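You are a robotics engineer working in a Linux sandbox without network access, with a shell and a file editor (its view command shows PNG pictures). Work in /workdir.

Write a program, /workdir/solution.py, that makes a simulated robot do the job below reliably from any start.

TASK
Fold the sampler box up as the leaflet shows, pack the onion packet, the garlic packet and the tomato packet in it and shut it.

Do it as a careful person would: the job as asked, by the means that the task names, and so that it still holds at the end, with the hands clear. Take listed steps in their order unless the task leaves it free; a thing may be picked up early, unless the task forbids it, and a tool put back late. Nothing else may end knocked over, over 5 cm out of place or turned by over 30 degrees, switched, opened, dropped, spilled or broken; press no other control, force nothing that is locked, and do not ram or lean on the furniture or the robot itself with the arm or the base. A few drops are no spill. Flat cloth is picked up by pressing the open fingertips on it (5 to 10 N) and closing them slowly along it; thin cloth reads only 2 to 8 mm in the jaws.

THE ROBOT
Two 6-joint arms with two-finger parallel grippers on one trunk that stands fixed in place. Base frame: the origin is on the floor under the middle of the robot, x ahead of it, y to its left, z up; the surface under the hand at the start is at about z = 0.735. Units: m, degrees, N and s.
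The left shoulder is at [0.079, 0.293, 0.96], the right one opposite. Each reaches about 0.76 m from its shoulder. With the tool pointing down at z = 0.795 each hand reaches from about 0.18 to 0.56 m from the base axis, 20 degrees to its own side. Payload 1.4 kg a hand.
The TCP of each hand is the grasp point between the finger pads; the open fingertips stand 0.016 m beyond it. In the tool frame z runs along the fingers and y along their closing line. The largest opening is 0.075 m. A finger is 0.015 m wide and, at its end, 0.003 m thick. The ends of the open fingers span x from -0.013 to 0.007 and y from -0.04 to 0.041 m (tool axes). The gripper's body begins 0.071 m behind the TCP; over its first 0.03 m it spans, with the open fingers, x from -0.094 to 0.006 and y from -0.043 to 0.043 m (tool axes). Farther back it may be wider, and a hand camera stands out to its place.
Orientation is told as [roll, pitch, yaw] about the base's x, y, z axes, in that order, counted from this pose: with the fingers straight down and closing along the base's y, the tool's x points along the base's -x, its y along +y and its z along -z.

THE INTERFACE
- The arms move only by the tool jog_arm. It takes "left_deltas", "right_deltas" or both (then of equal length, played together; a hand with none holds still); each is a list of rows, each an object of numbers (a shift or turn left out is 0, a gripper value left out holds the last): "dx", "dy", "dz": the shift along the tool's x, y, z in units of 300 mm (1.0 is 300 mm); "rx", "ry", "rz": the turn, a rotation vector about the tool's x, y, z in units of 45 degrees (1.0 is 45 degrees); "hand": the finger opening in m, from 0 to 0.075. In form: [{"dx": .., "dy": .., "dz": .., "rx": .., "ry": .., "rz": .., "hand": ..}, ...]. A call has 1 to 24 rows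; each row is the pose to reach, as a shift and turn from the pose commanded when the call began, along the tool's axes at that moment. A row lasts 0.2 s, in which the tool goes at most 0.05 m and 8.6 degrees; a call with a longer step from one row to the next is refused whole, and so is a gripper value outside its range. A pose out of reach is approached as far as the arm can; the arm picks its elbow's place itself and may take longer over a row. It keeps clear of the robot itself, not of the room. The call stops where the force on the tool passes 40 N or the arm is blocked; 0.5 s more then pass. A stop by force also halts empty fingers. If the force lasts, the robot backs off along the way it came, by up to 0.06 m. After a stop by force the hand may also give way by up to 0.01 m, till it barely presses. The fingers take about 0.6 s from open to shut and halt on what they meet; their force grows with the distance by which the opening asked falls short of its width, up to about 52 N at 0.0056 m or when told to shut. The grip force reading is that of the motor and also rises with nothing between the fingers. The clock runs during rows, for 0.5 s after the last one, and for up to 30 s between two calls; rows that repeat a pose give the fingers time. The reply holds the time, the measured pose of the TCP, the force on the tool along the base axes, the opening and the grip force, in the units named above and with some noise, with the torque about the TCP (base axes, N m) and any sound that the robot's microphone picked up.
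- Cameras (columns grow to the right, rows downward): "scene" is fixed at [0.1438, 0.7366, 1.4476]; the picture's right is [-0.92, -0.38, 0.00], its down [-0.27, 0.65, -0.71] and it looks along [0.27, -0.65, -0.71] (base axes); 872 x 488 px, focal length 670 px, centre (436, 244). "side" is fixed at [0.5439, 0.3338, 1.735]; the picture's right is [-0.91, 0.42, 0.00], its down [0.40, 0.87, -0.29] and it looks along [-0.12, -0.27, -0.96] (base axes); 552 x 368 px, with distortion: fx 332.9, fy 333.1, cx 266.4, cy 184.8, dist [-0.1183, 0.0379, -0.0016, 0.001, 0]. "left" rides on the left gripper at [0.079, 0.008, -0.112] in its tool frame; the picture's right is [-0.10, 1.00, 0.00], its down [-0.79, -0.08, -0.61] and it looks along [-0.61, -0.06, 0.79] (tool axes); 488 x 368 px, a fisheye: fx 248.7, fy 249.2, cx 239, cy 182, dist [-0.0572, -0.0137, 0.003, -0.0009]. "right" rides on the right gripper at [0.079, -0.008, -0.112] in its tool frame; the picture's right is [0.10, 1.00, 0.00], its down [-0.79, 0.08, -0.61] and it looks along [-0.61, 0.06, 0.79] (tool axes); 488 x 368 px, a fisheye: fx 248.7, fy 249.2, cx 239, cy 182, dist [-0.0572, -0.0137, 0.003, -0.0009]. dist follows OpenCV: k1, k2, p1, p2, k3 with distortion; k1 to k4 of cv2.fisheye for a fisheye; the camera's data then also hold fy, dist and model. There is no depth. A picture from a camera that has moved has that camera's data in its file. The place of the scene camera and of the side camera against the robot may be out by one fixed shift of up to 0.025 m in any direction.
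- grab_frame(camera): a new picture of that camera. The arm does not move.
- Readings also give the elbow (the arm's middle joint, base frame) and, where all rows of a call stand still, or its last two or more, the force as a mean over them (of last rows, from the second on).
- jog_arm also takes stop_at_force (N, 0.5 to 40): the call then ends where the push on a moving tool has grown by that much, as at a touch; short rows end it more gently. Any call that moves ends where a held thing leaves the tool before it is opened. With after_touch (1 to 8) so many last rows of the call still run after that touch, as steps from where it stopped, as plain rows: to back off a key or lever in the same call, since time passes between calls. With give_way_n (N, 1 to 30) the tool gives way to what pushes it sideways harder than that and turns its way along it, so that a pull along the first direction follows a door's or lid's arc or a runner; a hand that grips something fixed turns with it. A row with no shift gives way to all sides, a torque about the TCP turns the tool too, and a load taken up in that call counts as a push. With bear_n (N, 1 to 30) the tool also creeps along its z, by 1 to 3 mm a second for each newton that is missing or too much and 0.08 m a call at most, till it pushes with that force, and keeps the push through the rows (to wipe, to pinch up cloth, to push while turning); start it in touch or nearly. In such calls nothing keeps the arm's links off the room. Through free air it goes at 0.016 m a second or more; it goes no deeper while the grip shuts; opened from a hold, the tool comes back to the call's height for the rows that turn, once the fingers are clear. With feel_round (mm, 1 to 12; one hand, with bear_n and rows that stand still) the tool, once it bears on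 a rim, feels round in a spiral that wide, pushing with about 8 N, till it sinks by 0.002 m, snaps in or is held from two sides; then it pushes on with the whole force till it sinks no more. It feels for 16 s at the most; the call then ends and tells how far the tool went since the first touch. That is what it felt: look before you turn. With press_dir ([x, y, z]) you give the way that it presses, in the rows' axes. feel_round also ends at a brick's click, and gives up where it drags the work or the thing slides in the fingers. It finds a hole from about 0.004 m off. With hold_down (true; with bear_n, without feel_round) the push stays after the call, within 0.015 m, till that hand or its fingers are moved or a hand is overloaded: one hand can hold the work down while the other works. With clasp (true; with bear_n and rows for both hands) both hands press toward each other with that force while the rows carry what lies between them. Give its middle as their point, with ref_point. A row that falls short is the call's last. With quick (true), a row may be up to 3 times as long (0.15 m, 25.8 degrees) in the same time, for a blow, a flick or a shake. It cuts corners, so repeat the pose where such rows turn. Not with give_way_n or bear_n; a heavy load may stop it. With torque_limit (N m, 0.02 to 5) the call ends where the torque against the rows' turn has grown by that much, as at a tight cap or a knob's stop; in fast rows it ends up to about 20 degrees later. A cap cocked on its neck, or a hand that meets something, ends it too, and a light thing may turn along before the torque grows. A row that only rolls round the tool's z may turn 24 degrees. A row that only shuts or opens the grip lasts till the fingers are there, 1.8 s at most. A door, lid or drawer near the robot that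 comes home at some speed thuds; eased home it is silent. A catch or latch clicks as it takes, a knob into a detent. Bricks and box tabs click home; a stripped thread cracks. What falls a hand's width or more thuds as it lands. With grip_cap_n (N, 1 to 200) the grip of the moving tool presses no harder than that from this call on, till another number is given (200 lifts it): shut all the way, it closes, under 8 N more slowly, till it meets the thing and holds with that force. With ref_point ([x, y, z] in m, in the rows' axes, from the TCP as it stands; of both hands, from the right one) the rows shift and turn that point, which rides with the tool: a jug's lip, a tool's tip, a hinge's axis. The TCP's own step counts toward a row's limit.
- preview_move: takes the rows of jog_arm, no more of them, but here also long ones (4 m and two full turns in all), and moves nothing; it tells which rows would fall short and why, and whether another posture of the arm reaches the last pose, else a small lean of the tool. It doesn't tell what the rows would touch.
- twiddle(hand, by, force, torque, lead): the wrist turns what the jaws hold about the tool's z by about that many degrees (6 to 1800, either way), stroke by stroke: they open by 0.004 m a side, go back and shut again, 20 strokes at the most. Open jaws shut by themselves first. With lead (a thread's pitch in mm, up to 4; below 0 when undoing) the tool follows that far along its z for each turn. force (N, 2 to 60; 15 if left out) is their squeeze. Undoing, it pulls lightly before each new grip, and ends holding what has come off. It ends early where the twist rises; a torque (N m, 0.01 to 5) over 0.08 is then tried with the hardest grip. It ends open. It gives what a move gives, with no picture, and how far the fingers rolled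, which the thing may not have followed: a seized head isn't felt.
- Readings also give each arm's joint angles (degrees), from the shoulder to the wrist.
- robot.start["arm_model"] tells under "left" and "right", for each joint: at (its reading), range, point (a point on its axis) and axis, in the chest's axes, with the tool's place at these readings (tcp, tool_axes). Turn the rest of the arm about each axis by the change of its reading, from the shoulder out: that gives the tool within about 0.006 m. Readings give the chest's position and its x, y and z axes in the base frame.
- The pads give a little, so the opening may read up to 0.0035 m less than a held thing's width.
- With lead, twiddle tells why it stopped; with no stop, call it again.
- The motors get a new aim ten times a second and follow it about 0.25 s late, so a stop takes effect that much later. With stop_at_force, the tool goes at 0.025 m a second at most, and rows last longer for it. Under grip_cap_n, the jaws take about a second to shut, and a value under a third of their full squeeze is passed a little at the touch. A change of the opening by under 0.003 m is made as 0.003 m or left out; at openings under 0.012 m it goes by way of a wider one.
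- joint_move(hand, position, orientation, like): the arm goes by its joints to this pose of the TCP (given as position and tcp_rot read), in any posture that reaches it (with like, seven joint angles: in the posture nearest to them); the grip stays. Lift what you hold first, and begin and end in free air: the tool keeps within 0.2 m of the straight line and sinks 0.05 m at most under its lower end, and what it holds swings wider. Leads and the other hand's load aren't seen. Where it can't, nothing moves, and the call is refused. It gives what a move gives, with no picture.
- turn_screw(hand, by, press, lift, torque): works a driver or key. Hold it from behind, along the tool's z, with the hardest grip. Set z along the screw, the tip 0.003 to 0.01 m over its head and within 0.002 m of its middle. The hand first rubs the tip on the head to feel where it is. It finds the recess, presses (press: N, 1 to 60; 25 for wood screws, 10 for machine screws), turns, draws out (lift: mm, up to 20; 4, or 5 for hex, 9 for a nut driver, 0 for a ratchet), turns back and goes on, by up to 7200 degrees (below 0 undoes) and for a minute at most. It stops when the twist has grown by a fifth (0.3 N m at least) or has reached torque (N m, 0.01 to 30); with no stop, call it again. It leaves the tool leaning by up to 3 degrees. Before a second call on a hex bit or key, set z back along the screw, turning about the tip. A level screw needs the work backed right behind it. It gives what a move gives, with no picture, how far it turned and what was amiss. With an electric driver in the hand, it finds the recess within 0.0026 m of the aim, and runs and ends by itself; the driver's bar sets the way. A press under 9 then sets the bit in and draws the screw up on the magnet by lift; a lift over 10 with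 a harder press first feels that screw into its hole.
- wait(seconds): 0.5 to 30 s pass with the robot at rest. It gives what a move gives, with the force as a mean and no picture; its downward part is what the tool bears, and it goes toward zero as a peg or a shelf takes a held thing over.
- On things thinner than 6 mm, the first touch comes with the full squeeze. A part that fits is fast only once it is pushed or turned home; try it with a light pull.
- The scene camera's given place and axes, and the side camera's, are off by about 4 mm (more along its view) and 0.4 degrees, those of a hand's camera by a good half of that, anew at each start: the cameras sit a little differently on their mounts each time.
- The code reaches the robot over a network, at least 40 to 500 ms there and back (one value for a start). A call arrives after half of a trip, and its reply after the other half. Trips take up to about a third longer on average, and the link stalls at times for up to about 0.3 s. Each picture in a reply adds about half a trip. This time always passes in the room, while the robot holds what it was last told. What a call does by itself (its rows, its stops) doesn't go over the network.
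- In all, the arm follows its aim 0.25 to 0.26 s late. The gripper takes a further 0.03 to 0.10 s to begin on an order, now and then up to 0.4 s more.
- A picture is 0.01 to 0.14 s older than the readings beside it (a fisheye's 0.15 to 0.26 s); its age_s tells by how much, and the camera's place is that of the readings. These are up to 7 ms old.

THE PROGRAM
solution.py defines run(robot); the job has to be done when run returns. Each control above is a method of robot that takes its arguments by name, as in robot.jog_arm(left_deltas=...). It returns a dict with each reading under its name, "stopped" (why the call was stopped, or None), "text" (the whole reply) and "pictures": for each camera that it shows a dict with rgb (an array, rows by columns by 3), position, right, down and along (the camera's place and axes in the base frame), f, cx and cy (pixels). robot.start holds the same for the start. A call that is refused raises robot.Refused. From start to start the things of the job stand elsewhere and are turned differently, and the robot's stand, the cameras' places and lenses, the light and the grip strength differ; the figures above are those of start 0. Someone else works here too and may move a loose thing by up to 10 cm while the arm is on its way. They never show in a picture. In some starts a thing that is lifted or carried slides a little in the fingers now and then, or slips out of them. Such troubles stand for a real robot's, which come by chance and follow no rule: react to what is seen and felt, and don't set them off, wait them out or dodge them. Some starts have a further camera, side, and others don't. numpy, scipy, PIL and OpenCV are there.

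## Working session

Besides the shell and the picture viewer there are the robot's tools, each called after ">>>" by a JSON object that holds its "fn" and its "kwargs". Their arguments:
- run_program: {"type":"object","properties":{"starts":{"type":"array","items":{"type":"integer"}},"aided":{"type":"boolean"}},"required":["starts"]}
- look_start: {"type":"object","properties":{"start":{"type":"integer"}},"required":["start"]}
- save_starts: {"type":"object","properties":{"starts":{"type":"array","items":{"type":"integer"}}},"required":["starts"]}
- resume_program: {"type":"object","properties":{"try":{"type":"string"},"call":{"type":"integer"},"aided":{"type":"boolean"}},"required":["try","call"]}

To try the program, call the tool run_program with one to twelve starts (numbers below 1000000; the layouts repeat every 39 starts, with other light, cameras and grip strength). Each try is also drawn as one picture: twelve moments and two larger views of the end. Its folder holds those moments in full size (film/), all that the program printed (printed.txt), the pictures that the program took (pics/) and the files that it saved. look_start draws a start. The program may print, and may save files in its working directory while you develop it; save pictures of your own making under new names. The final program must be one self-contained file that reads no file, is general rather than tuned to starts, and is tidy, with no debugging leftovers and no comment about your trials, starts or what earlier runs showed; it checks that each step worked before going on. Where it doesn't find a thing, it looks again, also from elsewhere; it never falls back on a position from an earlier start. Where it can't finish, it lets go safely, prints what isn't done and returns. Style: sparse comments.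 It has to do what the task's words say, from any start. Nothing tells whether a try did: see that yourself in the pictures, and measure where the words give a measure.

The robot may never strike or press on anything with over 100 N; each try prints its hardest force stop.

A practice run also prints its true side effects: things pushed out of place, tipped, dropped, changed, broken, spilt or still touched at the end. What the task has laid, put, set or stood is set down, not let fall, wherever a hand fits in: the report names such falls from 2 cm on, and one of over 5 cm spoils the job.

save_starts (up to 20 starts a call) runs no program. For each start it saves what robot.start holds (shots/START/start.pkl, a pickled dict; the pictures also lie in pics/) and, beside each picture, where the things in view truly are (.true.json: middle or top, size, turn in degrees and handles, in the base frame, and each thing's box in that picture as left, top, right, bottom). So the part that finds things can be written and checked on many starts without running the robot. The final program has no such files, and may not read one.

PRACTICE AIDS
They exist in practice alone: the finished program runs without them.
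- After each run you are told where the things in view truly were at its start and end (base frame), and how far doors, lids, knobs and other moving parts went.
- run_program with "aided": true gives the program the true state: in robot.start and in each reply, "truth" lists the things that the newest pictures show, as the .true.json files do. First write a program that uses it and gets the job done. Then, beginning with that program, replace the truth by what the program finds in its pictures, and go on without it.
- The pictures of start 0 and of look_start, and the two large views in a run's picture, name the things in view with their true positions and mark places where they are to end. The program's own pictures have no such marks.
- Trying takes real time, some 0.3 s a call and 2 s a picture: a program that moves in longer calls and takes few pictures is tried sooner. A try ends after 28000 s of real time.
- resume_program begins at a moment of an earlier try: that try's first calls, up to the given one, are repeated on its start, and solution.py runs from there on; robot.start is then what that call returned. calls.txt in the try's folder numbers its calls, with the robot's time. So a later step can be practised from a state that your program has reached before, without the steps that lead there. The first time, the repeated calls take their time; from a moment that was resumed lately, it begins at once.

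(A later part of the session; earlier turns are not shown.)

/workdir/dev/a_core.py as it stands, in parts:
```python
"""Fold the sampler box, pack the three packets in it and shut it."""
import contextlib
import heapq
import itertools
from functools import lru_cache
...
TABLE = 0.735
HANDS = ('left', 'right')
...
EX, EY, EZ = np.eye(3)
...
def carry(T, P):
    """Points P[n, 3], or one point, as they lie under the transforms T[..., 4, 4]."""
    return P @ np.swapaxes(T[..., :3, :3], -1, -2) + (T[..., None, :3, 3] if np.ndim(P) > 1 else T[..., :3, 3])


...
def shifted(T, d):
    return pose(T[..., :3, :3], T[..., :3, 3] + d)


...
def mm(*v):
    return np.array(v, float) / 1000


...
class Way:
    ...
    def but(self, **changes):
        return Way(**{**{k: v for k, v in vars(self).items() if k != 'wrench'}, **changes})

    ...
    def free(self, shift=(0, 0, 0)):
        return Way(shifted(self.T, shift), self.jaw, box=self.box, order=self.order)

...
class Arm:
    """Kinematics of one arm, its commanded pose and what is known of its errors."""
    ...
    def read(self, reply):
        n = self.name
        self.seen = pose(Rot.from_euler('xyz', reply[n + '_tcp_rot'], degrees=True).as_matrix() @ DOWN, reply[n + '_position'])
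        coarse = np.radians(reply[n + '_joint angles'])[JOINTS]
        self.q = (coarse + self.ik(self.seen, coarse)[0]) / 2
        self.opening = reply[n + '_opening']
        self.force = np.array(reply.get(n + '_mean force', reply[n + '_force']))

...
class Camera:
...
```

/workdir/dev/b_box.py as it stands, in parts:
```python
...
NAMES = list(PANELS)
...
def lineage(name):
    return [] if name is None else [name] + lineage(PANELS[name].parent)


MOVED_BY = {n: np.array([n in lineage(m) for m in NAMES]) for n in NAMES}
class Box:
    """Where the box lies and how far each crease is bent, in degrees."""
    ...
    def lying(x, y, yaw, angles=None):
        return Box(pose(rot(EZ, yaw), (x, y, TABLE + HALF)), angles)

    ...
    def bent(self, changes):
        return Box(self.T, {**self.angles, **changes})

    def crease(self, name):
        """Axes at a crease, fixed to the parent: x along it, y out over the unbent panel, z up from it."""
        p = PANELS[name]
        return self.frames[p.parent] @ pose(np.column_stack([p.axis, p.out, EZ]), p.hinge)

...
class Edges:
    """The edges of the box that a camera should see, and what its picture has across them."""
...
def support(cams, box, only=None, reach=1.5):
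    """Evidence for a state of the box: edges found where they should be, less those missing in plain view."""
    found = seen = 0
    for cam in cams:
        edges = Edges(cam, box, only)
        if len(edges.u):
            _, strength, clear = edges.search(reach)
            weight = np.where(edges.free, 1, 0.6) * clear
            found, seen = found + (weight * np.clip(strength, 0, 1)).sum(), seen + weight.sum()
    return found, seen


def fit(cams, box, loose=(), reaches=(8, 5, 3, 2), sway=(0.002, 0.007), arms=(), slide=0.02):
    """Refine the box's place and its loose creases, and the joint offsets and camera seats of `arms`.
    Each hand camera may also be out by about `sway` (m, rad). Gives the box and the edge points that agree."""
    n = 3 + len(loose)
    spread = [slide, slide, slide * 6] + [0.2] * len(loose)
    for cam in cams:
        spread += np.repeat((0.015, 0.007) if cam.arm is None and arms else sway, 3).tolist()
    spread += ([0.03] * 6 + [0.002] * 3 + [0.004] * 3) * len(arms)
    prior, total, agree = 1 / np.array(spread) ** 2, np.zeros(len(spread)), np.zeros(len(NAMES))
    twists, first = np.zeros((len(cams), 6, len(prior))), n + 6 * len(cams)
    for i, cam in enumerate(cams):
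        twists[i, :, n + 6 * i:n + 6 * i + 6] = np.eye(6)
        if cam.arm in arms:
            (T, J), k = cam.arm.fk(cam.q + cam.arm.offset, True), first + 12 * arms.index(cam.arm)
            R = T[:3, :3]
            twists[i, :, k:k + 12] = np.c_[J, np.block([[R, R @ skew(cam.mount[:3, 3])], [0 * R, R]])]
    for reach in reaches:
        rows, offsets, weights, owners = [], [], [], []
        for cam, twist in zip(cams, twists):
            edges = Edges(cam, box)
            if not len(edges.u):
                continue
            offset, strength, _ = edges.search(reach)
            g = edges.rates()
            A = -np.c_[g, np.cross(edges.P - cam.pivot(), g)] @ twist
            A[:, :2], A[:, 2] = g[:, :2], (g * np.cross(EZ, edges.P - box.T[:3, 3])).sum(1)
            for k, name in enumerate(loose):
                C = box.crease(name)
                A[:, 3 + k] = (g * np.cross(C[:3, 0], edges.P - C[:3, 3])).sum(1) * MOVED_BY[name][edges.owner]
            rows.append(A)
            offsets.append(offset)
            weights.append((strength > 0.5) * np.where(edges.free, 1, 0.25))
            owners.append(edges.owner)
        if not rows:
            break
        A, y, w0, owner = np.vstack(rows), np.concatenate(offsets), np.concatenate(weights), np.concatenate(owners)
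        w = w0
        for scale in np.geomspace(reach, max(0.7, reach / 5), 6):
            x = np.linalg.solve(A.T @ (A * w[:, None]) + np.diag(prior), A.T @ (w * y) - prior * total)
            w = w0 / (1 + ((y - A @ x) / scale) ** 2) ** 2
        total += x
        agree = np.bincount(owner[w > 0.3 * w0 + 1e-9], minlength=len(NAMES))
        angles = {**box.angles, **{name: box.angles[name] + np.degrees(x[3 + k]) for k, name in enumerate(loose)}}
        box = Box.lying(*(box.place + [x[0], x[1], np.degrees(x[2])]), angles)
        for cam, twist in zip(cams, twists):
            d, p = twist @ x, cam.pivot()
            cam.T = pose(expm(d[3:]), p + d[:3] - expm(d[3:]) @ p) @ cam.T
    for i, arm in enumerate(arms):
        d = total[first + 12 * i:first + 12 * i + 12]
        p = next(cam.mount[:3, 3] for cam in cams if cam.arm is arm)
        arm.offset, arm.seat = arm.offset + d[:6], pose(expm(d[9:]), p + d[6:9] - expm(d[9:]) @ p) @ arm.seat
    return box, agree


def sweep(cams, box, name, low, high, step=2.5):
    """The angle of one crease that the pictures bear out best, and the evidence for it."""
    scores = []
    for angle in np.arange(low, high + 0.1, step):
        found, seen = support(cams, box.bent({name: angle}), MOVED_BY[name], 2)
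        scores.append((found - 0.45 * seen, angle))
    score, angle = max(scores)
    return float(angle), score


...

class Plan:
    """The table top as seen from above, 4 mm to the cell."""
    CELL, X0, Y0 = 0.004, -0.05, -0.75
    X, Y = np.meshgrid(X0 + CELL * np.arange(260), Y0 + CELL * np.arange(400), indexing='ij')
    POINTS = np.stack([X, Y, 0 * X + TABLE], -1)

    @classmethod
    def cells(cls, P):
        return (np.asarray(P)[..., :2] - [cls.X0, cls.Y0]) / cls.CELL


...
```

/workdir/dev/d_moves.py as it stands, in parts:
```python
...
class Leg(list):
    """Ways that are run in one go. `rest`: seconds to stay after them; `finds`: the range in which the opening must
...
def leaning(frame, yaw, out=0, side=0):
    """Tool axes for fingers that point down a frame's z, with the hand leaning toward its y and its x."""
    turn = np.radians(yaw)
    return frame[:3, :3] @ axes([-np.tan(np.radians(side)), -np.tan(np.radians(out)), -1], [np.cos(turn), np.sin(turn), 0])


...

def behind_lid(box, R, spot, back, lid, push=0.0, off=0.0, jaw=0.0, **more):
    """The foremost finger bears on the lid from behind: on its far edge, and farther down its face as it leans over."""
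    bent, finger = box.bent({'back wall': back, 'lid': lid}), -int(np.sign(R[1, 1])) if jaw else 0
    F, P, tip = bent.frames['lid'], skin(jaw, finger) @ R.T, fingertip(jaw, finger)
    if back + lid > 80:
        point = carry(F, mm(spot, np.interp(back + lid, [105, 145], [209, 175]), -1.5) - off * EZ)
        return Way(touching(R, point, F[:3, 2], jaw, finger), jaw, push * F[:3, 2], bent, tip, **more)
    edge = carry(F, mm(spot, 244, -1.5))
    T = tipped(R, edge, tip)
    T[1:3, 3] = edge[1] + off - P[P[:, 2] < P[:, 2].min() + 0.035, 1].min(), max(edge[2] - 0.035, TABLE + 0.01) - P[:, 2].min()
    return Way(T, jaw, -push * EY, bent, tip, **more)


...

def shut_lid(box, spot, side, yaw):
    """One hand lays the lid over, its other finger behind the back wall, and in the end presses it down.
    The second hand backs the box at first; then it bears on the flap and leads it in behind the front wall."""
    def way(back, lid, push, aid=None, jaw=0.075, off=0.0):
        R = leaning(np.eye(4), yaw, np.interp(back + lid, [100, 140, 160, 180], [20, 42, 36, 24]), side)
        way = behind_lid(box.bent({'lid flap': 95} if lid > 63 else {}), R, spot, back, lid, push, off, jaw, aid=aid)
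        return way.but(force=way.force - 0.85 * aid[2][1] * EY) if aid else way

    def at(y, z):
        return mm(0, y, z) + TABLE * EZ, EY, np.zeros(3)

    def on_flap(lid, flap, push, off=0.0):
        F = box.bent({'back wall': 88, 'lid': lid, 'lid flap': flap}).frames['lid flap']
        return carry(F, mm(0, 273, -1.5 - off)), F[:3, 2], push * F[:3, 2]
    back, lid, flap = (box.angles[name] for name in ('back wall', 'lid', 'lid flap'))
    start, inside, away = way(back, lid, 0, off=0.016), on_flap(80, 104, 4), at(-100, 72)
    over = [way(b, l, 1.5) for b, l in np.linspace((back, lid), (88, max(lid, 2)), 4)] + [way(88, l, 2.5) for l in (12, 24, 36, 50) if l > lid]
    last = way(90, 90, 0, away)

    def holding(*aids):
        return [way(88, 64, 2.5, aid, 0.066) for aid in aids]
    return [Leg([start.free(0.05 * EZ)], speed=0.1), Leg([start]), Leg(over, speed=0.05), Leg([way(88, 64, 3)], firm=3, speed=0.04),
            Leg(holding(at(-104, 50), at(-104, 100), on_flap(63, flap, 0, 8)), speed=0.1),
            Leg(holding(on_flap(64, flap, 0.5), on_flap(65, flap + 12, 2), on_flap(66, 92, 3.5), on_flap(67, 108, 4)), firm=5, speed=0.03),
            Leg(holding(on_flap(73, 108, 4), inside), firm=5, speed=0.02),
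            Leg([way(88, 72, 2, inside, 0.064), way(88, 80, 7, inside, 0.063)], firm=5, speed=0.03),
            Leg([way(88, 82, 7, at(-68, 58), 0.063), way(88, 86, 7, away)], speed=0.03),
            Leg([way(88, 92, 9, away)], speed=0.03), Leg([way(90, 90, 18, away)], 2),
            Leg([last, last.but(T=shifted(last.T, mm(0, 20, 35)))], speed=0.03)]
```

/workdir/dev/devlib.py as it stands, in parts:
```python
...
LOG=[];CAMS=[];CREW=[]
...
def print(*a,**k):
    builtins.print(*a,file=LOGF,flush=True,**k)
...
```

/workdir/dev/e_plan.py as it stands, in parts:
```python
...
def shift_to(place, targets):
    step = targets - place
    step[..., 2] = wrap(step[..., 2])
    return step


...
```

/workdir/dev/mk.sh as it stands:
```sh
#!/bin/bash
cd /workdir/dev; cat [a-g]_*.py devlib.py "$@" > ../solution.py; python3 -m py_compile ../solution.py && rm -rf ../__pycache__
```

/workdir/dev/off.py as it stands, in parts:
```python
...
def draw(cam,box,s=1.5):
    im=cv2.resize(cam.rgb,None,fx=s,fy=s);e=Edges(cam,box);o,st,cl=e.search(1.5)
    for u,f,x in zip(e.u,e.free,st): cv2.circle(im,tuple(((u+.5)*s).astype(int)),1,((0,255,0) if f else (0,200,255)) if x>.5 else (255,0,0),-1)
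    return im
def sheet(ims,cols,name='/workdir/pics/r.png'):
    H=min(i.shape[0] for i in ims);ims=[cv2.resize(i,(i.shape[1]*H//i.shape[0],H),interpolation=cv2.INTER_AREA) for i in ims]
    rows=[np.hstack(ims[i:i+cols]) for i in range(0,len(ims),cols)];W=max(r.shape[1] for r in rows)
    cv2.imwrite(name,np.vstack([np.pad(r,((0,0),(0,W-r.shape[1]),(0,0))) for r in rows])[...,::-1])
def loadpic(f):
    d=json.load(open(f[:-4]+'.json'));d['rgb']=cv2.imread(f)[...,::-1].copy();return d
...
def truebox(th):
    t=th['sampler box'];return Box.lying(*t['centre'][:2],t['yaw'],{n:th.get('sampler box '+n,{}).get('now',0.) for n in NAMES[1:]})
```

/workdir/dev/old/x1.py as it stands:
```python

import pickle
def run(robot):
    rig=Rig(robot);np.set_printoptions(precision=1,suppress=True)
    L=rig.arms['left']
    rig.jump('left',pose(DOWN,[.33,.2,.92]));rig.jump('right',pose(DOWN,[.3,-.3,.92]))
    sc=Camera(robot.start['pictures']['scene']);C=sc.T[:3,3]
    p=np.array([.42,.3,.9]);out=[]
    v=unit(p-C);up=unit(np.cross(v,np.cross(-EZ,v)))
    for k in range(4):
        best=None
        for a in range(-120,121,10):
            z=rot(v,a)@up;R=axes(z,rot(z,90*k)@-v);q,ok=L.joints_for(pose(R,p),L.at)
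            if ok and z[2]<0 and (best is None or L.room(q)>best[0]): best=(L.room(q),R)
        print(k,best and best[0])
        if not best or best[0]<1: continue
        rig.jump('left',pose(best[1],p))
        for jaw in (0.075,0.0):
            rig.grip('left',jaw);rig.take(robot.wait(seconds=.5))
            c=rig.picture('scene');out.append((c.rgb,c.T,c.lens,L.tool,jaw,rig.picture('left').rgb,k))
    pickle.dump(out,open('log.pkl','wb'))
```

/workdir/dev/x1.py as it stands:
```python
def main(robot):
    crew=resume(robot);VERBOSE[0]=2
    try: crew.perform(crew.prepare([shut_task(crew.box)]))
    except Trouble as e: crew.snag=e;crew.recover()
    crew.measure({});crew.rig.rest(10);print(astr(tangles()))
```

```bash
cd /workdir/dev; python3 - <<'E'
s=open('d_moves.py').read()
s=s.replace("def behind_lid(box, R, spot, back, lid, push=0.0, off=0.0, jaw=0.0, **more):","def behind_lid(box, R, spot, back, lid, push=0.0, off=0.0, jaw=0.0, **more):")
s=s.replace("np.interp(back + lid, [105, 145], [209, 175])","np.interp(back + lid, [105, 145] if lid < 40 else [100, 128], [209, 175])")
a=s.index("def shut_lid("); 
s=s[:a]+'''def shut_lid(box, spot, side, yaw):
    """One hand lays the lid over, its other finger behind the back wall, and in the end presses it down.
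    The second hand backs the box at first; then it bears on the flap and leads it in behind the front wall."""
    back, lid, flap = (box.angles[name] for name in ('back wall', 'lid', 'lid flap'))
    leans = [20, 36, 42, 36, 24] if lid < 30 else [45, 58, 49, 34, 24]

    def way(back, lid, push, aid=None, jaw=0.075, off=0.0):
        R = leaning(np.eye(4), yaw, np.interp(back + lid, [100, 130, 140, 160, 180], leans), side)
        way = behind_lid(box.bent({'lid flap': 95} if lid > 65 else {}), R, spot, back, lid, push, off, jaw, aid=aid)
        return way.but(force=way.force - 0.85 * aid[2][1] * EY) if aid else way

    def at(y, z):
        return mm(0, y, z) + TABLE * EZ, EY, np.zeros(3)

    def on_flap(lid, flap, push, off=0.0):
        F = box.bent({'back wall': 88, 'lid': lid, 'lid flap': flap}).frames['lid flap']
        return carry(F, mm(0, 273, -1.5 - off)), F[:3, 2], push * F[:3, 2]

    def holding(*aids):
        return [way(88, 64, 2.5, aid, 0.066) for aid in aids]
    if lid < 30:
        over = [way(b, l, 1.5) for b, l in np.linspace((back, lid), (88, max(lid, 2)), 4)] + [way(88, l, 2.5) for l in (12, 24, 36, 50) if l > lid]
        held = way(88, 64, 3)
    else:
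        over = [way(b, l, 1.5) for b, l in np.linspace((back, lid), (max(back, 69), 59), 3)]
        over += [way(b, 58, 0, jaw=0.066).but(force=-5 * EY) for b in (74, 82, 90) if b > back]
        held = way(88, 64, 3, jaw=0.066)
    start, inside, away = way(back, lid, 0, off=0.016), on_flap(80, 104, 4), at(-100, 72)
    last = way(90, 90, 0, away)
    return [Leg([start.free(0.05 * EZ)], speed=0.1), Leg([start]), Leg(over, speed=0.05), Leg([held], firm=3, speed=0.04),
            Leg(holding(at(-104, 50), at(-104, 100), on_flap(63, flap, 0, 8)), speed=0.1),
            Leg(holding(on_flap(64, flap, 0.5), on_flap(65, flap + 12, 2), on_flap(66, 92, 3.5), on_flap(67, 108, 4)), firm=5, speed=0.03),
            Leg(holding(on_flap(73, 108, 4), inside), firm=5, speed=0.02),
            Leg([way(88, 72, 2, inside, 0.064), way(88, 80, 7, inside, 0.063)], firm=5, speed=0.03),
            Leg([way(88, 82, 7, at(-68, 58), 0.063), way(88, 86, 7, away), way(88, 92, 9, away)], 1, speed=0.03),
            Leg([last, last.but(T=shifted(last.T, mm(0, 20, 35)))], speed=0.03)]
'''
open('d_moves.py','w').write(s)
E
sed -i 's/VERBOSE\[0\]=2/VERBOSE[0]=1/' x1.py;./mk.sh x1.py st.py
```

```text
(no output)
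```

>>> {"fn": "resume_program", "kwargs": {"try": "064_start0", "call": 1029, "aided": true}}

```text
start 0: the program ran to its end; ended at 1656 s after 24 calls; force stops 0; side effects: sb tray was pushed out of place; picture: runs/073_start0/film.png
truly, at the start (base frame, m): sampler box middle [0.281, 0.179, 0.736], turned -93.0 degrees; onion packet middle [0.278, -0.117, 0.751], turned 18.0 degrees; sampler box inside top [0.283, 0.179, 0.738], turned -93.0 degrees; garlic packet middle [0.36, -0.085, 0.751], turned 21.0 degrees; tomato packet middle [0.442, -0.053, 0.751], turned 24.0 degrees; sampler box back wall middle [0.374, 0.174, 0.736], turned to -0.0 degrees (shut 90.0, open 0.0); packet tray middle [0.36, -0.085, 0.74], turned -69.0 degrees; sampler box left back ear middle [0.38, 0.293, 0.736], turned to 0.0 degrees (shut 90.0, open 0.0); sampler box lid middle [0.461, 0.169, 0.736], turned to -0.0 degrees (shut 90.0, open 0.0); sampler box left side middle [0.288, 0.299, 0.736], turned to 0.0 degrees (shut 90.0, open 0.0); sampler box right back ear middle [0.366, 0.054, 0.736], turned to 0.0 degrees (shut 90.0, open 0.0); sampler box left lid wing middle [0.47, 0.278, 0.736], turned to 0.0 degrees (shut 90.0, open 0.0); sampler box right side middle [0.274, 0.059, 0.736], turned to 0.0 degrees (shut 90.0, open 0.0); sampler box front wall middle [0.188, 0.184, 0.736], turned to -0.0 degrees (shut 90.0, open 0.0); sampler box right lid wing middle [0.458, 0.059, 0.736], turned to 0.0 degrees (shut 90.0, open 0.0); sampler box wall top middle [0.161, 0.186, 0.736], turned to -0.0 degrees (shut 90.0, open 0.0)
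truly, at the end (base frame, m): sampler box middle [0.407, 0.126, 0.736], turned 28.0 degrees; sampler box inside top [0.406, 0.128, 0.738], turned 28.0 degrees; garlic packet middle [0.451, 0.167, 0.748], turned 28.0 degrees; sampler box lid middle [0.403, 0.132, 0.78], turned to 95.4 degrees (shut 90.0, open 0.0); sampler box wall top middle [0.438, 0.068, 0.784], turned to 89.4 degrees (shut 90.0, open 0.0); sampler box back wall middle [0.373, 0.188, 0.76], turned to 87.5 degrees (shut 90.0, open 0.0); sampler box left lid wing middle [0.323, 0.087, 0.762], turned to 90.1 degrees (shut 90.0, open 0.0); sampler box inner wall middle [0.436, 0.071, 0.76], turned to 89.8 degrees (shut 90.0, open 0.0); sampler box lid flap middle [0.434, 0.075, 0.758], turned to 84.2 degrees (shut 90.0, open 0.0); sampler box left side middle [0.321, 0.081, 0.76], turned to 89.7 degrees (shut 90.0, open 0.0); sampler box front wall middle [0.439, 0.065, 0.76], turned to 89.4 degrees (shut 90.0, open 0.0); sampler box right lid wing middle [0.485, 0.174, 0.762], turned to 92.5 degrees (shut 90.0, open 0.0); packet tray middle [0.295, -0.112, 0.74], turned -56.0 degrees; sampler box right side middle [0.491, 0.172, 0.76], turned to 90.4 degrees (shut 90.0, open 0.0); sampler box leaflet middle [0.819, 0.185, 0.868], turned -94.0 degrees
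truly, parts that move: sampler box back wall turns from 90 (shut) to 0 (open) degrees: -0 at the start, -0 to 90.5 on the way, 87.5 at the end; sampler box left back ear turns from 90 (shut) to 0 (open) degrees: 0 at the start, 0 to 90.1 on the way, 89.5 at the end; sampler box lid turns from 90 (shut) to 0 (open) degrees: -0 at the start, -0 to 95.4 on the way, 95.4 at the end; sampler box left side turns from 90 (shut) to 0 (open) degrees: 0 at the start, 0 to 89.7 on the way, 89.7 at the end; sampler box right back ear turns from 90 (shut) to 0 (open) degrees: 0 at the start, 0 to 90.1 on the way, 89.4 at the end; sampler box left lid wing turns from 90 (shut) to 0 (open) degrees: 0 at the start, 0 to 91.4 on the way, 90.1 at the end; sampler box right side turns from 90 (shut) to 0 (open) degrees: 0 at the start, 0 to 90.4 on the way, 90.4 at the end; sampler box front wall turns from 90 (shut) to 0 (open) degrees: -0 at the start, -0 to 90.4 on the way, 89.4 at the end
```

```bash
cd /workdir/dev; R=$(ls -d ../runs/0* | tail -1); cut -c1-190 $R/log.txt
```

```text
mark r t 1603.6
> lid left z 0,-72,-69 x -100,0,0 hold 3,-79,32 err -10,7,0 t 1610.9 cpu 0.3
   jaw 75.1/75.0 e 1,1,0 F -1,1,3 x 0.0 lag 5 
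   jaw 66.6/66.0 e 5,-5,7 F 0,4,-4 x 0.0 lag 16 RB90 B90 L53
   jaw 66.4/66.0 e 5,-1,0 F -1,0,-2 x 0.0 lag 1 B84 L68
   jaw 66.4/66.0 e 4,0,-1 F -1,1,-2 x 0.0 lag 3 B84 L68 aid e -1,3,-5 box 11,-17,0 0
   jaw 66.6/66.0 e 3,-1,-2 F 1,2,-2 x 0.0 lag 15 B84 L72 P101 aid e 2,1,5 box 13,-11,0 0
   jaw 66.8/66.0 e 4,0,-2 F 0,3,-3 x 0.0 lag 15 B86 L82 P108 aid e 3,3,7 box 13,-10,0 0
   jaw 63.5/63.0 e 2,4,-3 F -5,8,7 x 0.0 lag 10 B86 L83 P103 aid e 4,3,4 box 14,-8,0 0
   jaw 75.1/75.0 e 1,6,-5 F -3,3,9 x 0.0 lag 33 B88 L95 P84 aid e -2,1,-6 box 13,-8,0 0
   jaw 75.1/75.0 e -2,3,-4 F 3,-2,-2 x 0.0 lag 7 B88 L95 P84 aid e -1,1,-6 box 14,-8,0 0
  =  | off: B52/88 L50/95 P49/84 | 407,126,28 err -4,-12,0 tilt 0 cpu 0.4
LS90 RS90 LB90? RB89? LF90? RF90? F89 T89 I90 B88 L95 LW90 RW92 P84
```

```bash
cd /workdir/dev; cat > ev.py <<'E'
from off import *
import copy
SHORT={'left side':'LS','right side':'RS','left back ear':'LB','right back ear':'RB','left front ear':'LF','right front ear':'RF','front wall':'F','wall top':'T','inner wall':'I','back wall':'B','lid':'L','left lid wing':'LW','right lid wing':'RW','lid flap':'P'}
def cases(run,pick):
    d='/workdir/runs/'+run;st,LOG,CAMS,M=pickle.load(open(d+'/log.pkl','rb'))
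    fs=[f for f in sorted(glob.glob(d+'/pics/*.png'),key=lambda f:int(os.path.basename(f).split('_')[0])) if not os.path.basename(f).startswith('000_')][-len(CAMS):]
    arms={h:Arm(h,st) for h in HANDS}
    for m in M:
        if not pick(m): continue
        cams=[]
        for i in m['cams']:
            c=CAMS[i];cam=Camera(loadpic(fs[i]),arms.get(c['name']));cam.links=c['links'];cam.T=c['T'].copy()
            if c['mount'] is not None: cam.mount=c['mount']
            cams.append(cam)
        yield m,cams,Box.lying(*m['place'],m['angles']),truebox(m['truth']) if m['truth'] else None
if __name__=='__main__':
    for run in sys.argv[1:]:
        for m,cams,box,tb in cases(run,lambda m:set(m['spans'])&{'back wall','front wall','lid flap'} or not run.startswith('064')):
            print(run,m['t'],' '.join('%s%.0f>%.0f/%.0f'%(SHORT[k],box.angles[k],m['got'][k],tb.angles[k]) for k in (['front wall','wall top','inner wall'] if 'front wall' in m['spans'] else ['back wall','lid','lid flap'])))
E
python3 ev.py $(ls ../runs | grep -E '^06[49]|^07')
```

```text
064_start0 748.9 F0>39/41 T63>26/32 I8>8/-2
064_start0 811.2 F39>37/37 T32>29/36 I-2>7/-1
064_start0 995.8 B0>0/-0 L0>0/0 P0>11/14
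064_start0 1023.8 B0>0/-0 L0>0/0 P11>45/63
064_start0 1222.6 B0>17/17 L0>0/-0 P54>54/54
064_start0 1285.1 B17>14/9 L0>-8/-3 P54>54/50
064_start0 1324.1 B14>23/24 L-8>-1/-1 P54>54/50
064_start0 1357.5 B23>14/12 L-1>-3/-3 P54>54/57
064_start0 1397.0 B14>24/27 L-3>3/-1 P54>54/57
064_start0 1429.3 B24>38/40 L3>3/0 P54>54/62
064_start0 1603.6 B38>75/52 L3>15/50 P62>62/49
064_start14 613.6 F0>38/38 T66>32/38 I8>8/0
064_start14 668.4 F38>49/50 T38>43/40 I0>1/2
064_start14 833.4 B0>0/-0 L0>0/0 P0>-1/0
064_start14 833.4 B0>0/-0 L0>0/0 P-1>-1/0
064_start14 833.4 B0>0/-0 L0>0/0 P-1>-1/0
064_start14 833.4 B0>0/-0 L0>0/0 P-1>-1/0
064_start14 833.4 B0>0/-0 L0>0/0 P-1>-1/0
064_start14 833.4 B0>0/-0 L0>0/0 P-1>-1/0
064_start14 833.4 B0>0/-0 L0>0/0 P-1>-1/0
064_start14 833.4 B0>0/-0 L0>0/0 P-1>-1/0
064_start14 833.4 B0>0/-0 L0>0/0 P-1>-1/0
064_start14 833.4 B0>0/-0 L0>0/0 P-1>-1/0
064_start14 833.4 B0>0/-0 L0>0/0 P-1>-1/0
064_start14 833.4 B0>0/-0 L0>0/0 P-1>-1/0
064_start14 833.4 B0>0/-0 L0>0/0 P-1>-1/0
064_start14 833.4 B0>0/-0 L0>0/0 P-1>-1/0
064_start2 862.2 F0>35/38 T68>39/34 I0>0/1
064_start2 935.3 F35>51/52 T39>43/45 I0>4/2
064_start2 1165.7 F52>47/50 T50>53/38 I62>44/58
064_start2 1222.8 F47>48/52 T38>46/35 I58>55/67
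064_start2 1284.0 F48>50/51 T35>18/21 I67>38/29
064_start26 714.2 F0>41/46 T66>36/26 I0>0/-0
064_start26 809.9 F41>41/40 T26>24/45 I0>48/28
064_start26 994.0 F51>28/22 T47>41/47 I63>133/38
064_start26 1069.3 F22>46/48 T47>16/35 I38>38/7
064_start28 780.0 F0>38/43 T70>36/29 I0>0/1
064_start4 645.8 F0>44/47 T67>40/36 I0>0/0
069_start0 1612.5 B39>39/70 L-0>-0/59 P62>62/37
070_start0 1614.3 B39>39/64 L-0>-0/61 P62>62/91
071_start0 1607.0 B39>39/88 L-0>-0/95 P62>62/84
072_start0 1654.8 B52>52/64 L50>50/61 P49>49/6
073_start0 1644.9 B52>52/88 L50>50/95 P49>49/84
```

```bash
cd /workdir/dev; python3 - <<'E'
s=open('b_box.py').read()
a=s.index("def sweep(");b=s.index("class Plan:")
s=s[:a]+'''def evidence(cams, box, name, reach):
    found, seen = support(cams, box, MOVED_BY[name], reach)
    return found - 0.45 * seen


def trials(name, spans):
    """Angles to try for a crease. A wall and what hangs on it are tried together, the two creases of its top as one."""
    child = {'back wall': 'lid', 'front wall': 'wall top'}.get(name)
    if child not in spans:
        return [{name: angle} for angle in np.arange(*spans[name], 2.5)]
    pairs = [(a, slope - a) for a in np.arange(*spans[name], 6) for slope in np.arange(-12, 270, 3 if child == 'lid' else 6)]
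    return [{name: a, **({child: b} if child == 'lid' else rolled(b))} for a, b in pairs if spans[child][0] <= b <= spans[child][1]]


def rolled(bend):
    top = min(bend, max(50, bend / 2))
    return {'wall top': top, 'inner wall': bend - top}


def read_box(cams, box, spans):
    """The box as the pictures show it, with the creases in `spans` anywhere between their limits."""
    still = [name for name in NAMES if not set(lineage(name)) & set(spans)]
    box, _ = fit(cams, box, reaches=(24, 16, 10, 6, 4, 3))
    done = set()
    for name in spans:
        if name not in done:
            tried = sorted(trials(name, spans), key=lambda angles: -evidence(cams, box.bent(angles), name, 3))
            loose, fits = list(tried[0])[:2], []
            for k, angles in enumerate(tried[:4 * len(loose)]):
                views = [copy.copy(cam) for cam in cams]
                fitted = fit(views, box.bent(angles), loose, (5, 3, 2))[0]
                fits.append((evidence(views, fitted, 'floor', 1.5), k, fitted, views))
            _, _, box, cams = max(fits)
            done |= set(tried[0])
    return box


'''+s[b:]
s=s.replace("    still = [name for name in NAMES if not set(lineage(name)) & set(spans)]\n","")
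open('b_box.py','w').write(s)
s=open('a_core.py').read()
s=s.replace("import contextlib\n","import contextlib\nimport copy\n")
open('a_core.py','w').write(s)
E
cat > ev2.py <<'E'
from ev import *
for run in sys.argv[1:]:
    last=None
    for m,cams,box,tb in cases(run,lambda m:set(m['spans'])&{'back wall','front wall','lid flap'} or not run.startswith('064')):
        if m['t']==last: continue
        last=m['t'];sp=dict(m['spans'])
        if 'front wall' in sp: sp.pop('inner wall',0);sp['front wall']=(10,95);sp['wall top']=(0,185)
        elif 'back wall' in sp and sp['back wall'][1]<80: sp={'back wall':(0,70),'lid':(-12,25)}
        elif 'back wall' in sp or not sp: sp={'back wall':(34,92),'lid':(20,100),'lid flap':(0,100)}
        t0=time.process_time();b=read_box(cams,box,sp);a,t=b.angles,tb.angles
        if 'front wall' in sp: print(run,m['t'],'F%.0f/%.0f b%.0f/%.0f'%(a['front wall'],t['front wall'],a['wall top']+a['inner wall'],t['wall top']+t['inner wall']),end=' ')
        else: print(run,m['t'],' '.join('%s%.0f/%.0f'%(SHORT[k],a[k],t[k]) for k in ['back wall','lid','lid flap']),end=' ')
        print('err',(shift_to(tb.place,b.place)*[1e3,1e3,1]).round(),'%.1fs'%(time.process_time()-t0),flush=True)
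E
python3 ev2.py $(ls ../runs | grep -E '^06[49]|^07')
```

```text
064_start0 748.9 F38/41 b34/31 err [-10.   8.  -1.] 8.4s
064_start0 811.2 F37/37 b34/36 err [-13.   5.  -0.] 8.0s
064_start0 995.8 B0/-0 L0/0 P11/14 err [-13.   6.   0.] 1.5s
064_start0 1023.8 B0/-0 L0/0 P45/63 err [-12.   1.   0.] 1.5s
064_start0 1222.6 B15/17 L2/-0 P54/54 err [-11.   6.  -0.] 3.7s
064_start0 1285.1 B14/9 L-6/-3 P54/50 err [-11.   9.  -1.] 3.8s
064_start0 1324.1 B23/24 L-1/-1 P54/50 err [-10.   3.   0.] 3.8s
064_start0 1357.5 B14/12 L-2/-3 P54/57 err [-11.   7.  -0.] 3.8s
064_start0 1397.0 B24/27 L3/-1 P54/57 err [-10.   2.  -0.] 3.8s
064_start0 1429.3 B34/40 L8/0 P54/62 err [-13.  -0.  -0.] 3.8s
064_start0 1603.6 B53/52 L49/50 P53/49 err [-11.   5.  -0.] 6.4s
064_start14 613.6 F37/38 b41/39 err [-2.  0.  0.] 7.8s
064_start14 668.4 F49/50 b44/43 err [-4. -2. -1.] 8.0s
064_start14 833.4 B0/-0 L0/0 P-1/0 err [-0. -4. -1.] 1.5s
064_start2 862.2 F35/38 b41/35 err [ 1. -2. -1.] 8.1s
064_start2 935.3 F55/52 b41/46 err [ 0. -7. -0.] 8.0s
064_start2 1165.7 F47/50 b98/96 err [ 2. -0. -0.] 8.2s
064_start2 1222.8 F48/52 b102/102 err [ 1. -2. -0.] 8.3s
064_start2 1284.0 F47/51 b66/50 err [ 3.  0. -1.] 8.4s
064_start26 714.2 F40/46 b37/26 err [ 7. -4.  1.] 8.6s
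064_start26 809.9 F39/40 b68/73 err [7. 2. 1.] 8.6s
064_start26 994.0 F23/22 b78/85 err [7. 8. 0.] 8.7s
064_start26 1069.3 F46/48 b42/42 err [6. 1. 0.] 8.8s
064_start28 780.0 F35/43 b40/30 err [-3. -1.  1.] 9.3s
064_start4 645.8 F44/47 b40/36 err [11. -1.  1.] 9.3s
069_start0 1612.5 B87/70 L36/59 P58/37 err [-13.  27.   2.] 4.5s
070_start0 1614.3 B83/64 L35/61 P87/91 err [-15.  25.  -1.] 4.4s
071_start0 1607.0 B87/88 L87/95 P67/84 err [-12.   4.  -0.] 4.6s
072_start0 1654.8 B34/64 L20/61 P20/6 err [-18.  54.   8.] 4.6s
073_start0 1644.9 B95/88 L83/95 P77/84 err [-10.  -5.  -0.] 4.5s
```

```bash
cd /workdir/dev; cat > ev3.py <<'E'
from ev import *
for m,cams,box,tb in cases(sys.argv[1],lambda m:abs(m['t']-float(sys.argv[2]))<.1):
    b=fit(cams,box.bent(tb.angles),reaches=(24,16,10,6,4,3))[0]
    n=sys.argv[3]
    print([(a,[round(x) for x in support(cams,b.bent({n:a}),MOVED_BY[n],2)]) for a in range(30,90,4)])
    sheet([draw(c,b) for c in cams],3)
    break
E
python3 ev3.py 064_start0 1023.8 'lid flap'
```

```text
[(30, [62, 178]), (34, [63, 178]), (38, [65, 177]), (42, [66, 177]), (46, [67, 177]), (50, [70, 175]), (54, [82, 165]), (58, [117, 150]), (62, [126, 131]), (66, [133, 144]), (70, [104, 166]), (74, [95, 180]), (78, [84, 179]), (82, [78, 173]), (86, [80, 190])]
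```

View /workdir/pics/r.png

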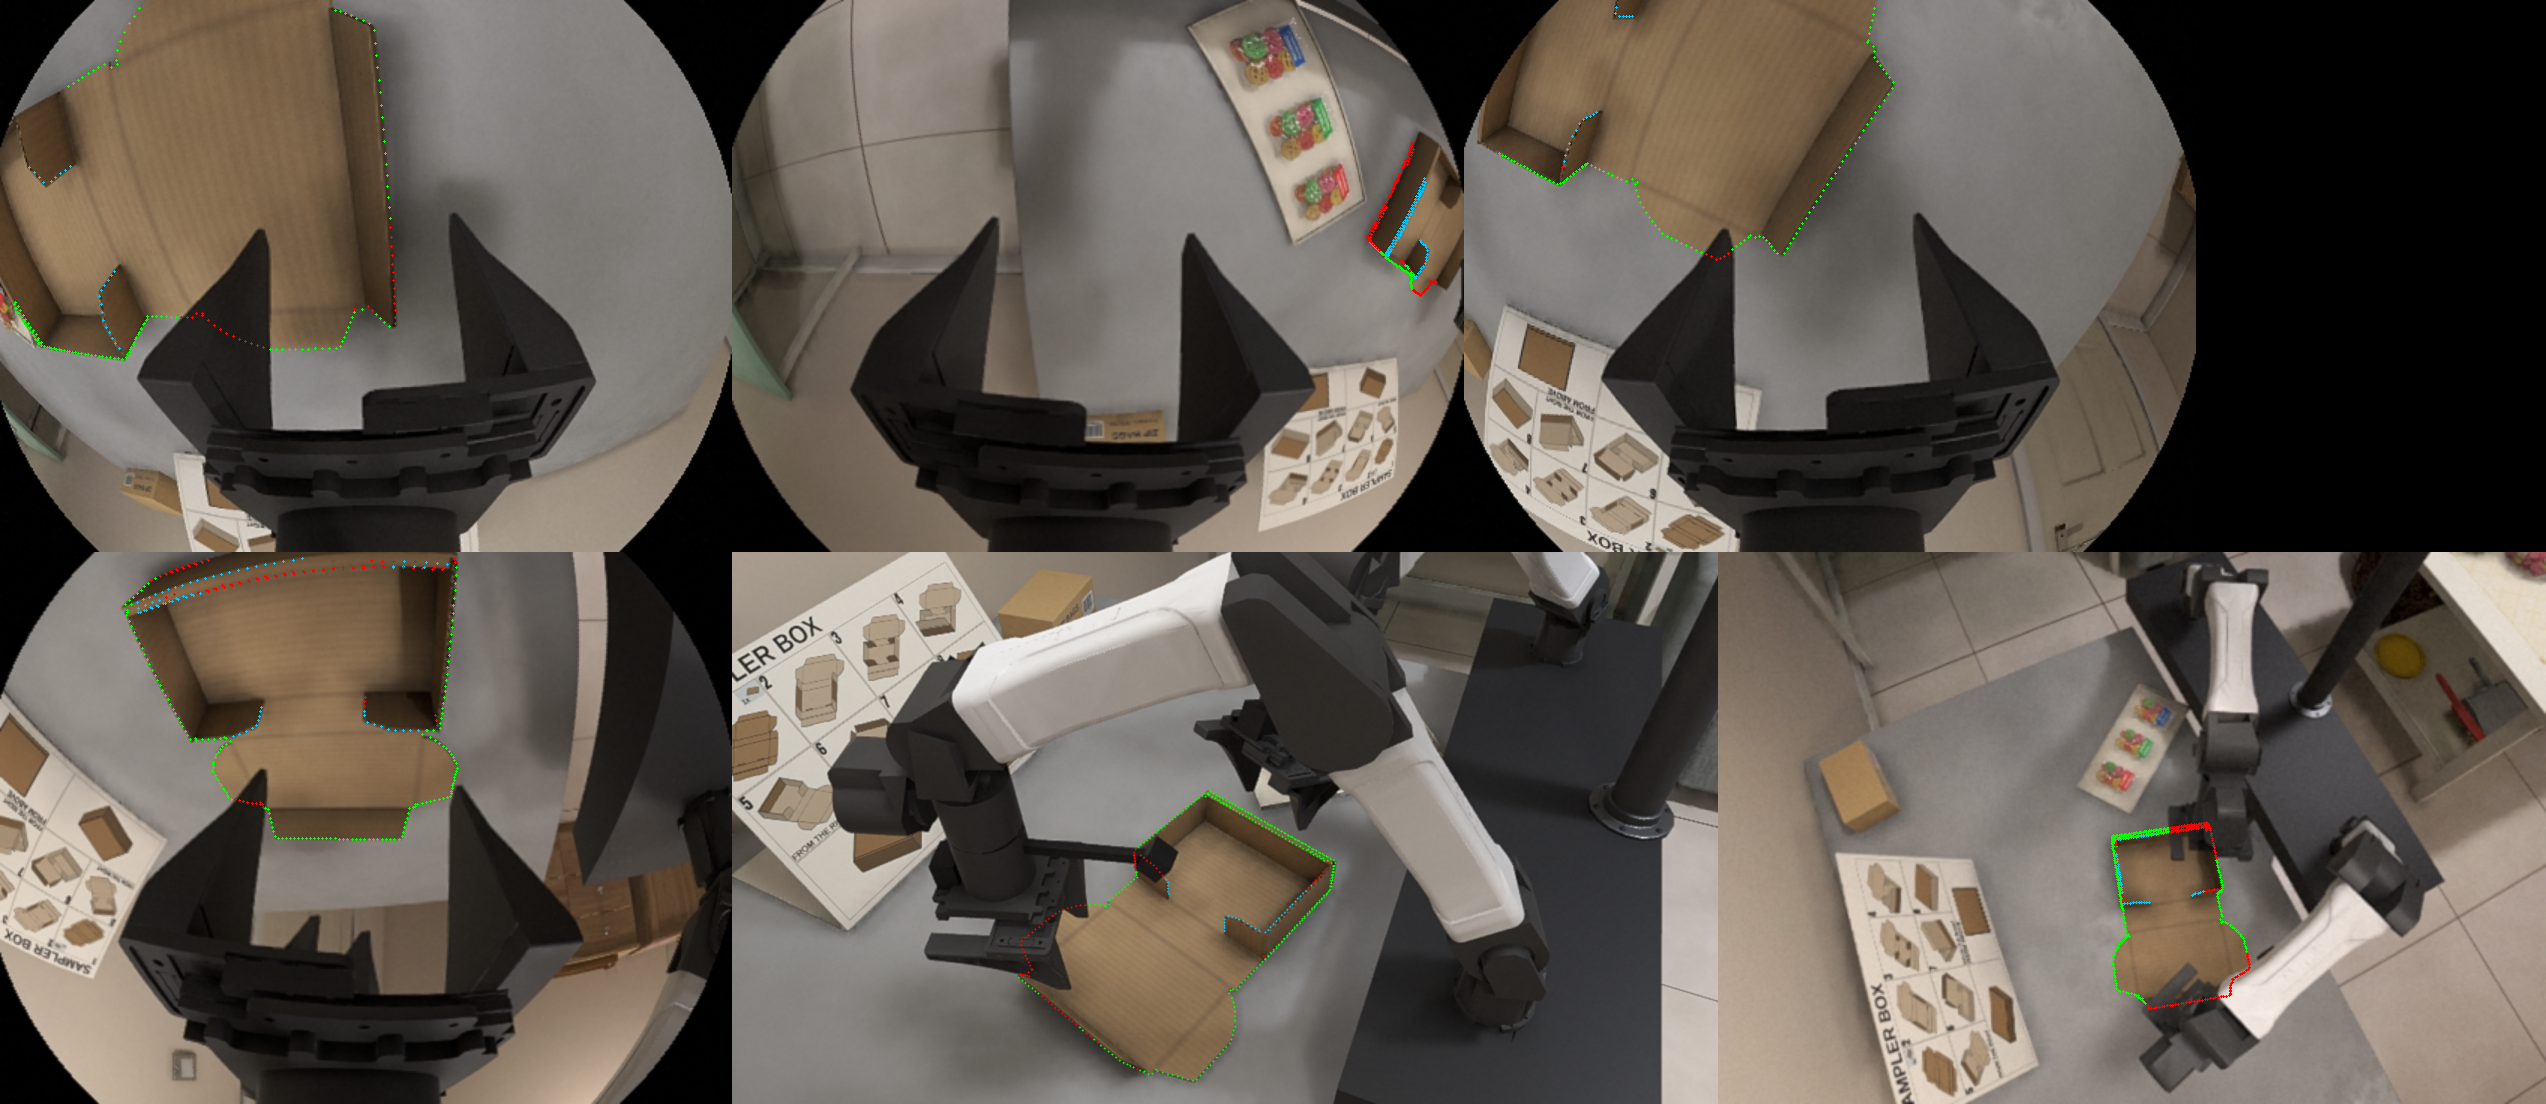

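```bash
cd /workdir/dev; python3 - <<'E'
s=open('b_box.py').read()
s=s.replace("def fit(cams, box, loose=(), reaches=(8, 5, 3, 2), sway=(0.002, 0.007), arms=(), slide=0.02):","def fit(cams, box, loose=(), reaches=(8, 5, 3, 2), only=None, sway=(0.002, 0.007), arms=()):")
s=s.replace("is out by about `sway` (m, rad). Gives the box and the edge points that agree.","XX")
s=s.replace("Each hand camera may also be out by about `sway` (m, rad). Gives the box and the edge points that agree.\"\"\"","Each camera may also be out by about `sway` (m, rad), and is put right.\"\"\"")
s=s.replace("spread = [slide, slide, slide * 6] + [0.2] * len(loose)","spread = [0.02, 0.02, 0.12] + [0.2] * len(loose)")
s=s.replace("prior, total, agree = 1 / np.array(spread) ** 2, np.zeros(len(spread)), np.zeros(len(NAMES))","prior, total = 1 / np.array(spread) ** 2, np.zeros(len(spread))")
s=s.replace("rows, offsets, weights, owners = [], [], [], []","rows, offsets, weights = [], [], []")
s=s.replace("            edges = Edges(cam, box)\n            if not len","            edges = Edges(cam, box, only)\n            if not len")
s=s.replace("            owners.append(edges.owner)\n","")
s=s.replace("A, y, w0, owner = np.vstack(rows), np.concatenate(offsets), np.concatenate(weights), np.concatenate(owners)","A, y, w0 = np.vstack(rows), np.concatenate(offsets), np.concatenate(weights)")
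s=s.replace("        agree = np.bincount(owner[w > 0.3 * w0 + 1e-9], minlength=len(NAMES))\n","")
s=s.replace("    return box, agree\n","    return box\n")
a=s.index("def read_box(");b=s.index("class Plan:")
s=s[:a]+'''def best_fit(cams, boxes, *how):
    """Of several guesses at the box, the one that fits best, and the cameras as they were put right for it."""
    fits = []
    for box in boxes:
        views = [copy.copy(cam) for cam in cams]
        fits.append((fit(views, box, *how), views))
    return max(fits, key=lambda f: evidence(f[1], f[0], 'floor', 1.5))


def read_box(cams, guesses, spans):
    """The box as the pictures show it, with the creases in `spans` anywhere between their limits,
    and the share of its edges that were found."""
    still = np.array([not set(lineage(name)) & set(spans) for name in NAMES])
    (box, cams), done = best_fit(cams, guesses, (), (24, 16, 10, 6, 4, 3, 2), still), set()
    for name in spans:
        if name not in done:
            tried = sorted(trials(name, spans), key=lambda angles: -evidence(cams, box.bent(angles), name, 3))
            loose = list(tried[0])[:2]
            box, cams = best_fit(cams, [box.bent(angles) for angles in tried[:4 * len(loose)]], loose, (6, 4, 3, 2))
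            done |= set(tried[0])
    found, seen = support(cams, box)
    return box, found / (seen + 20)


'''+s[b:]
open('b_box.py','w').write(s)
E
grep -n "fit(" [a-g]_*.py devlib.py | grep -v "^b_box"
cat > ev2.py <<'E'
from ev import *
for run in sys.argv[1:]:
    last=None
    for m,cams,box,tb in cases(run,lambda m:set(m['spans'])&{'back wall','front wall','lid flap'} or not run.startswith('064')):
        if m['t']==last: continue
        last=m['t'];sp=dict(m['spans']);G=[box]
        if 'front wall' in sp: sp.pop('inner wall',0);sp['front wall']=(10,95);sp['wall top']=(0,185)
        elif 'back wall' in sp and sp['back wall'][1]<80: sp={'back wall':(0,70),'lid':(-12,25)}
        elif 'back wall' in sp or not sp: sp={'back wall':(34,92),'lid':(20,100),'lid flap':(0,100)};G=[box.bent({'back wall':b,'lid':l}) for b,l in ((88,92),(60,56))]
        t0=time.process_time();b,sh=read_box(cams,G,sp);a,t=b.angles,tb.angles
        if 'front wall' in sp: print(run,m['t'],'F%.0f/%.0f b%.0f/%.0f'%(a['front wall'],t['front wall'],a['wall top']+a['inner wall'],t['wall top']+t['inner wall']),end=' ')
        else: print(run,m['t'],' '.join('%s%.0f/%.0f'%(SHORT[k],a[k],t[k]) for k in ['back wall','lid','lid flap']),end=' ')
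        print('err',(shift_to(tb.place,b.place)*[1e3,1e3,1]).round(),'%.2f %.1fs'%(sh,time.process_time()-t0),flush=True)
E
(python3 ev2.py 064_start0 064_start14 $(ls ../runs | grep -E '^069|^07') > /tmp/a.txt & python3 ev2.py 064_start{2,26,28,4} > /tmp/b.txt; wait); cat /tmp/a.txt /tmp/b.txt
```

```text
f_crew.py:114:        box, _ = fit(cams, box, reaches=(24, 16, 10, 6, 4, 3, 2, 2), sway=(0.0015, 0.005), arms=list(self.arms.values()))
f_crew.py:147:        self.box, agree = fit(cams, self.box, reaches=(16, 10, 6, 4, 3, 2))
064_start0 748.9 F40/41 b33/31 err [-10.   4.  -0.] 0.95 20.7s
064_start0 811.2 F37/37 b35/36 err [-13.   5.  -0.] 0.95 11.9s
064_start0 995.8 B0/-0 L0/0 P13/14 err [-13.   7.   0.] 0.92 2.1s
064_start0 1023.8 B0/-0 L0/0 P63/63 err [-14.   7.   0.] 0.92 2.2s
064_start0 1222.6 B17/17 L1/-0 P54/54 err [-12.   5.  -0.] 0.90 6.5s
064_start0 1285.1 B9/9 L-5/-3 P54/50 err [-12.   6.  -1.] 0.92 5.3s
064_start0 1324.1 B24/24 L-2/-1 P54/50 err [-10.   5.   0.] 0.89 5.3s
064_start0 1357.5 B11/12 L-0/-3 P54/57 err [-11.   3.   0.] 0.89 8.5s
064_start0 1397.0 B26/27 L2/-1 P54/57 err [-10.   3.  -0.] 0.85 5.5s
064_start0 1429.3 B37/40 L6/0 P54/62 err [-13.   3.  -0.] 0.86 9.9s
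064_start0 1603.6 B53/52 L49/50 P56/49 err [-10.   0.  -1.] 0.83 9.6s
064_start14 613.6 F37/38 b41/39 err [-2.  0.  0.] 0.90 15.8s
064_start14 668.4 F49/50 b44/43 err [-4. -0. -1.] 0.89 10.9s
064_start14 833.4 B0/-0 L0/0 P-1/0 err [-0. -4. -1.] 0.94 2.5s
069_start0 1612.5 B72/70 L55/59 P35/37 err [-8. 18.  1.] 0.92 5.6s
070_start0 1614.3 B74/64 L46/61 P89/91 err [-13.  19.  -1.] 0.82 5.2s
071_start0 1607.0 B87/88 L87/95 P67/84 err [-11.   4.  -0.] 0.87 5.2s
072_start0 1654.8 B75/64 L49/61 P-0/6 err [-11.  18.   1.] 0.81 4.9s
073_start0 1644.9 B88/88 L88/95 P70/84 err [-11.   3.  -0.] 0.88 5.2s
064_start2 862.2 F36/38 b39/35 err [ 2. -2. -1.] 0.93 19.9s
064_start2 935.3 F50/52 b49/46 err [ 1. -3. -0.] 0.94 10.9s
064_start2 1165.7 F48/50 b97/96 err [ 1. -1. -0.] 0.93 12.3s
064_start2 1222.8 F47/52 b102/102 err [ 1. -2. -0.] 0.93 10.6s
064_start2 1284.0 F48/51 b57/50 err [ 3. -2. -1.] 0.92 13.9s
064_start26 714.2 F38/46 b48/26 err [6. 0. 1.] 0.88 15.4s
064_start26 809.9 F38/40 b70/73 err [7. 1. 1.] 0.91 11.5s
064_start26 994.0 F20/22 b83/85 err [6. 1. 0.] 0.91 15.2s
064_start26 1069.3 F47/48 b40/42 err [ 8. -2.  0.] 0.94 12.7s
064_start28 780.0 F43/43 b28/30 err [-1.  1.  1.] 0.93 10.9s
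064_start4 645.8 F46/47 b37/36 err [ 4. -1.  0.] 0.95 10.5s
```

```bash
cd /workdir/dev; for r in 064_start4 064_start14 064_start28; do echo $r; grep -n -m1 -B3 -A2 -E "no clear|other arm" ../runs/$r/log.txt | cut -c1-200; done; python3 - <<'E'
import pickle
for r,t0,t1 in (('064_start28',880,915),('064_start0',1595,1625)):
    st,LOG,C,M=pickle.load(open('/workdir/runs/%s/log.pkl'%r,'rb'))
    for e in LOG:
        if t0<e['r']['t']<t1 and (e['r']['stopped'] or 'reach' in e['r']['text']): print(r,e['r']['t'],e['r']['stopped'],[l[:260] for l in e['r']['text'].splitlines() if 'reach' in l or 'arm' in l][:2])
E
```

```text
064_start4
63-> right back ear left z 0,0,-100 x 0,-100,0 hold -60,-35,4 err 6,0,0 t 797.3 cpu 0.3
64-  = RS90/89 RB87/92 | off:  | 376,127,-37 err 4,0,0 tilt 0 cpu 0.9
65-mark 4 t 816.4
66:! no clear way for the arms LS90 RS89 LB90 RB92 LF90? RF90 F89 T89 I90
67- 1699, in attempt
68-    self.recover()
064_start14
61-mark 3 t 757.0
62-> left back ear left z 0,0,-100 x 0,-100,0 hold 60,-35,4 err -1,-4,0 t 764.3 cpu 0.3
63-  = LS87/89 LB88/88 | off:  | 393,128,-17 err -2,-4,0 tilt 0 cpu 0.9
64:! right hand out of reach, approached as far as the arm can: row 4 (row 4: the arm would meet the other arm; short by 0.00 LS89 RS89 LB88 RB67 LF90? RF90? F89 T90 I89
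65-  = RS91/89 RB66/67 | off:  | 393,128,-17 err -2,-5,0 tilt 0 cpu 0.8
66-> right back ear left z 0,0,-100 x 0,-100,0 hold -60,-35,4 err 0,-5,0 t 811.6 cpu 0.2
064_start28
24-> right side left z 20,0,-98 x 0,-100,0 hold None err -1,1,1 t 298.3 cpu 0.2
25-  = RS82/84 | off:  | 470,75,-82 err -1,-1,0 tilt 0 cpu 0.6
26-mark 1 t 321.6
27:! left hand out of reach, approached as far as the arm can: row 5 (row 5: the arm would meet the other arm; short by 0.004 LS84 RS84 LB-4 RB-5 LF-4 RF-5
28-  = LS82/84 LB-3/-4 | off:  | 470,75,-82 err 0,1,0 tilt 0 cpu 0.8
29-> left back ear left z 13,17,-98 x 8,-98,-16 hold 60,-140,2 err -1,2,0 t 346.2 cpu 0.2
064_start28 897.4 None ['left hand out of reach, approached as far as the arm can: row 12 (row 12: the arm would meet the other arm; short by 0.007 m and 2.0 degrees)']
```

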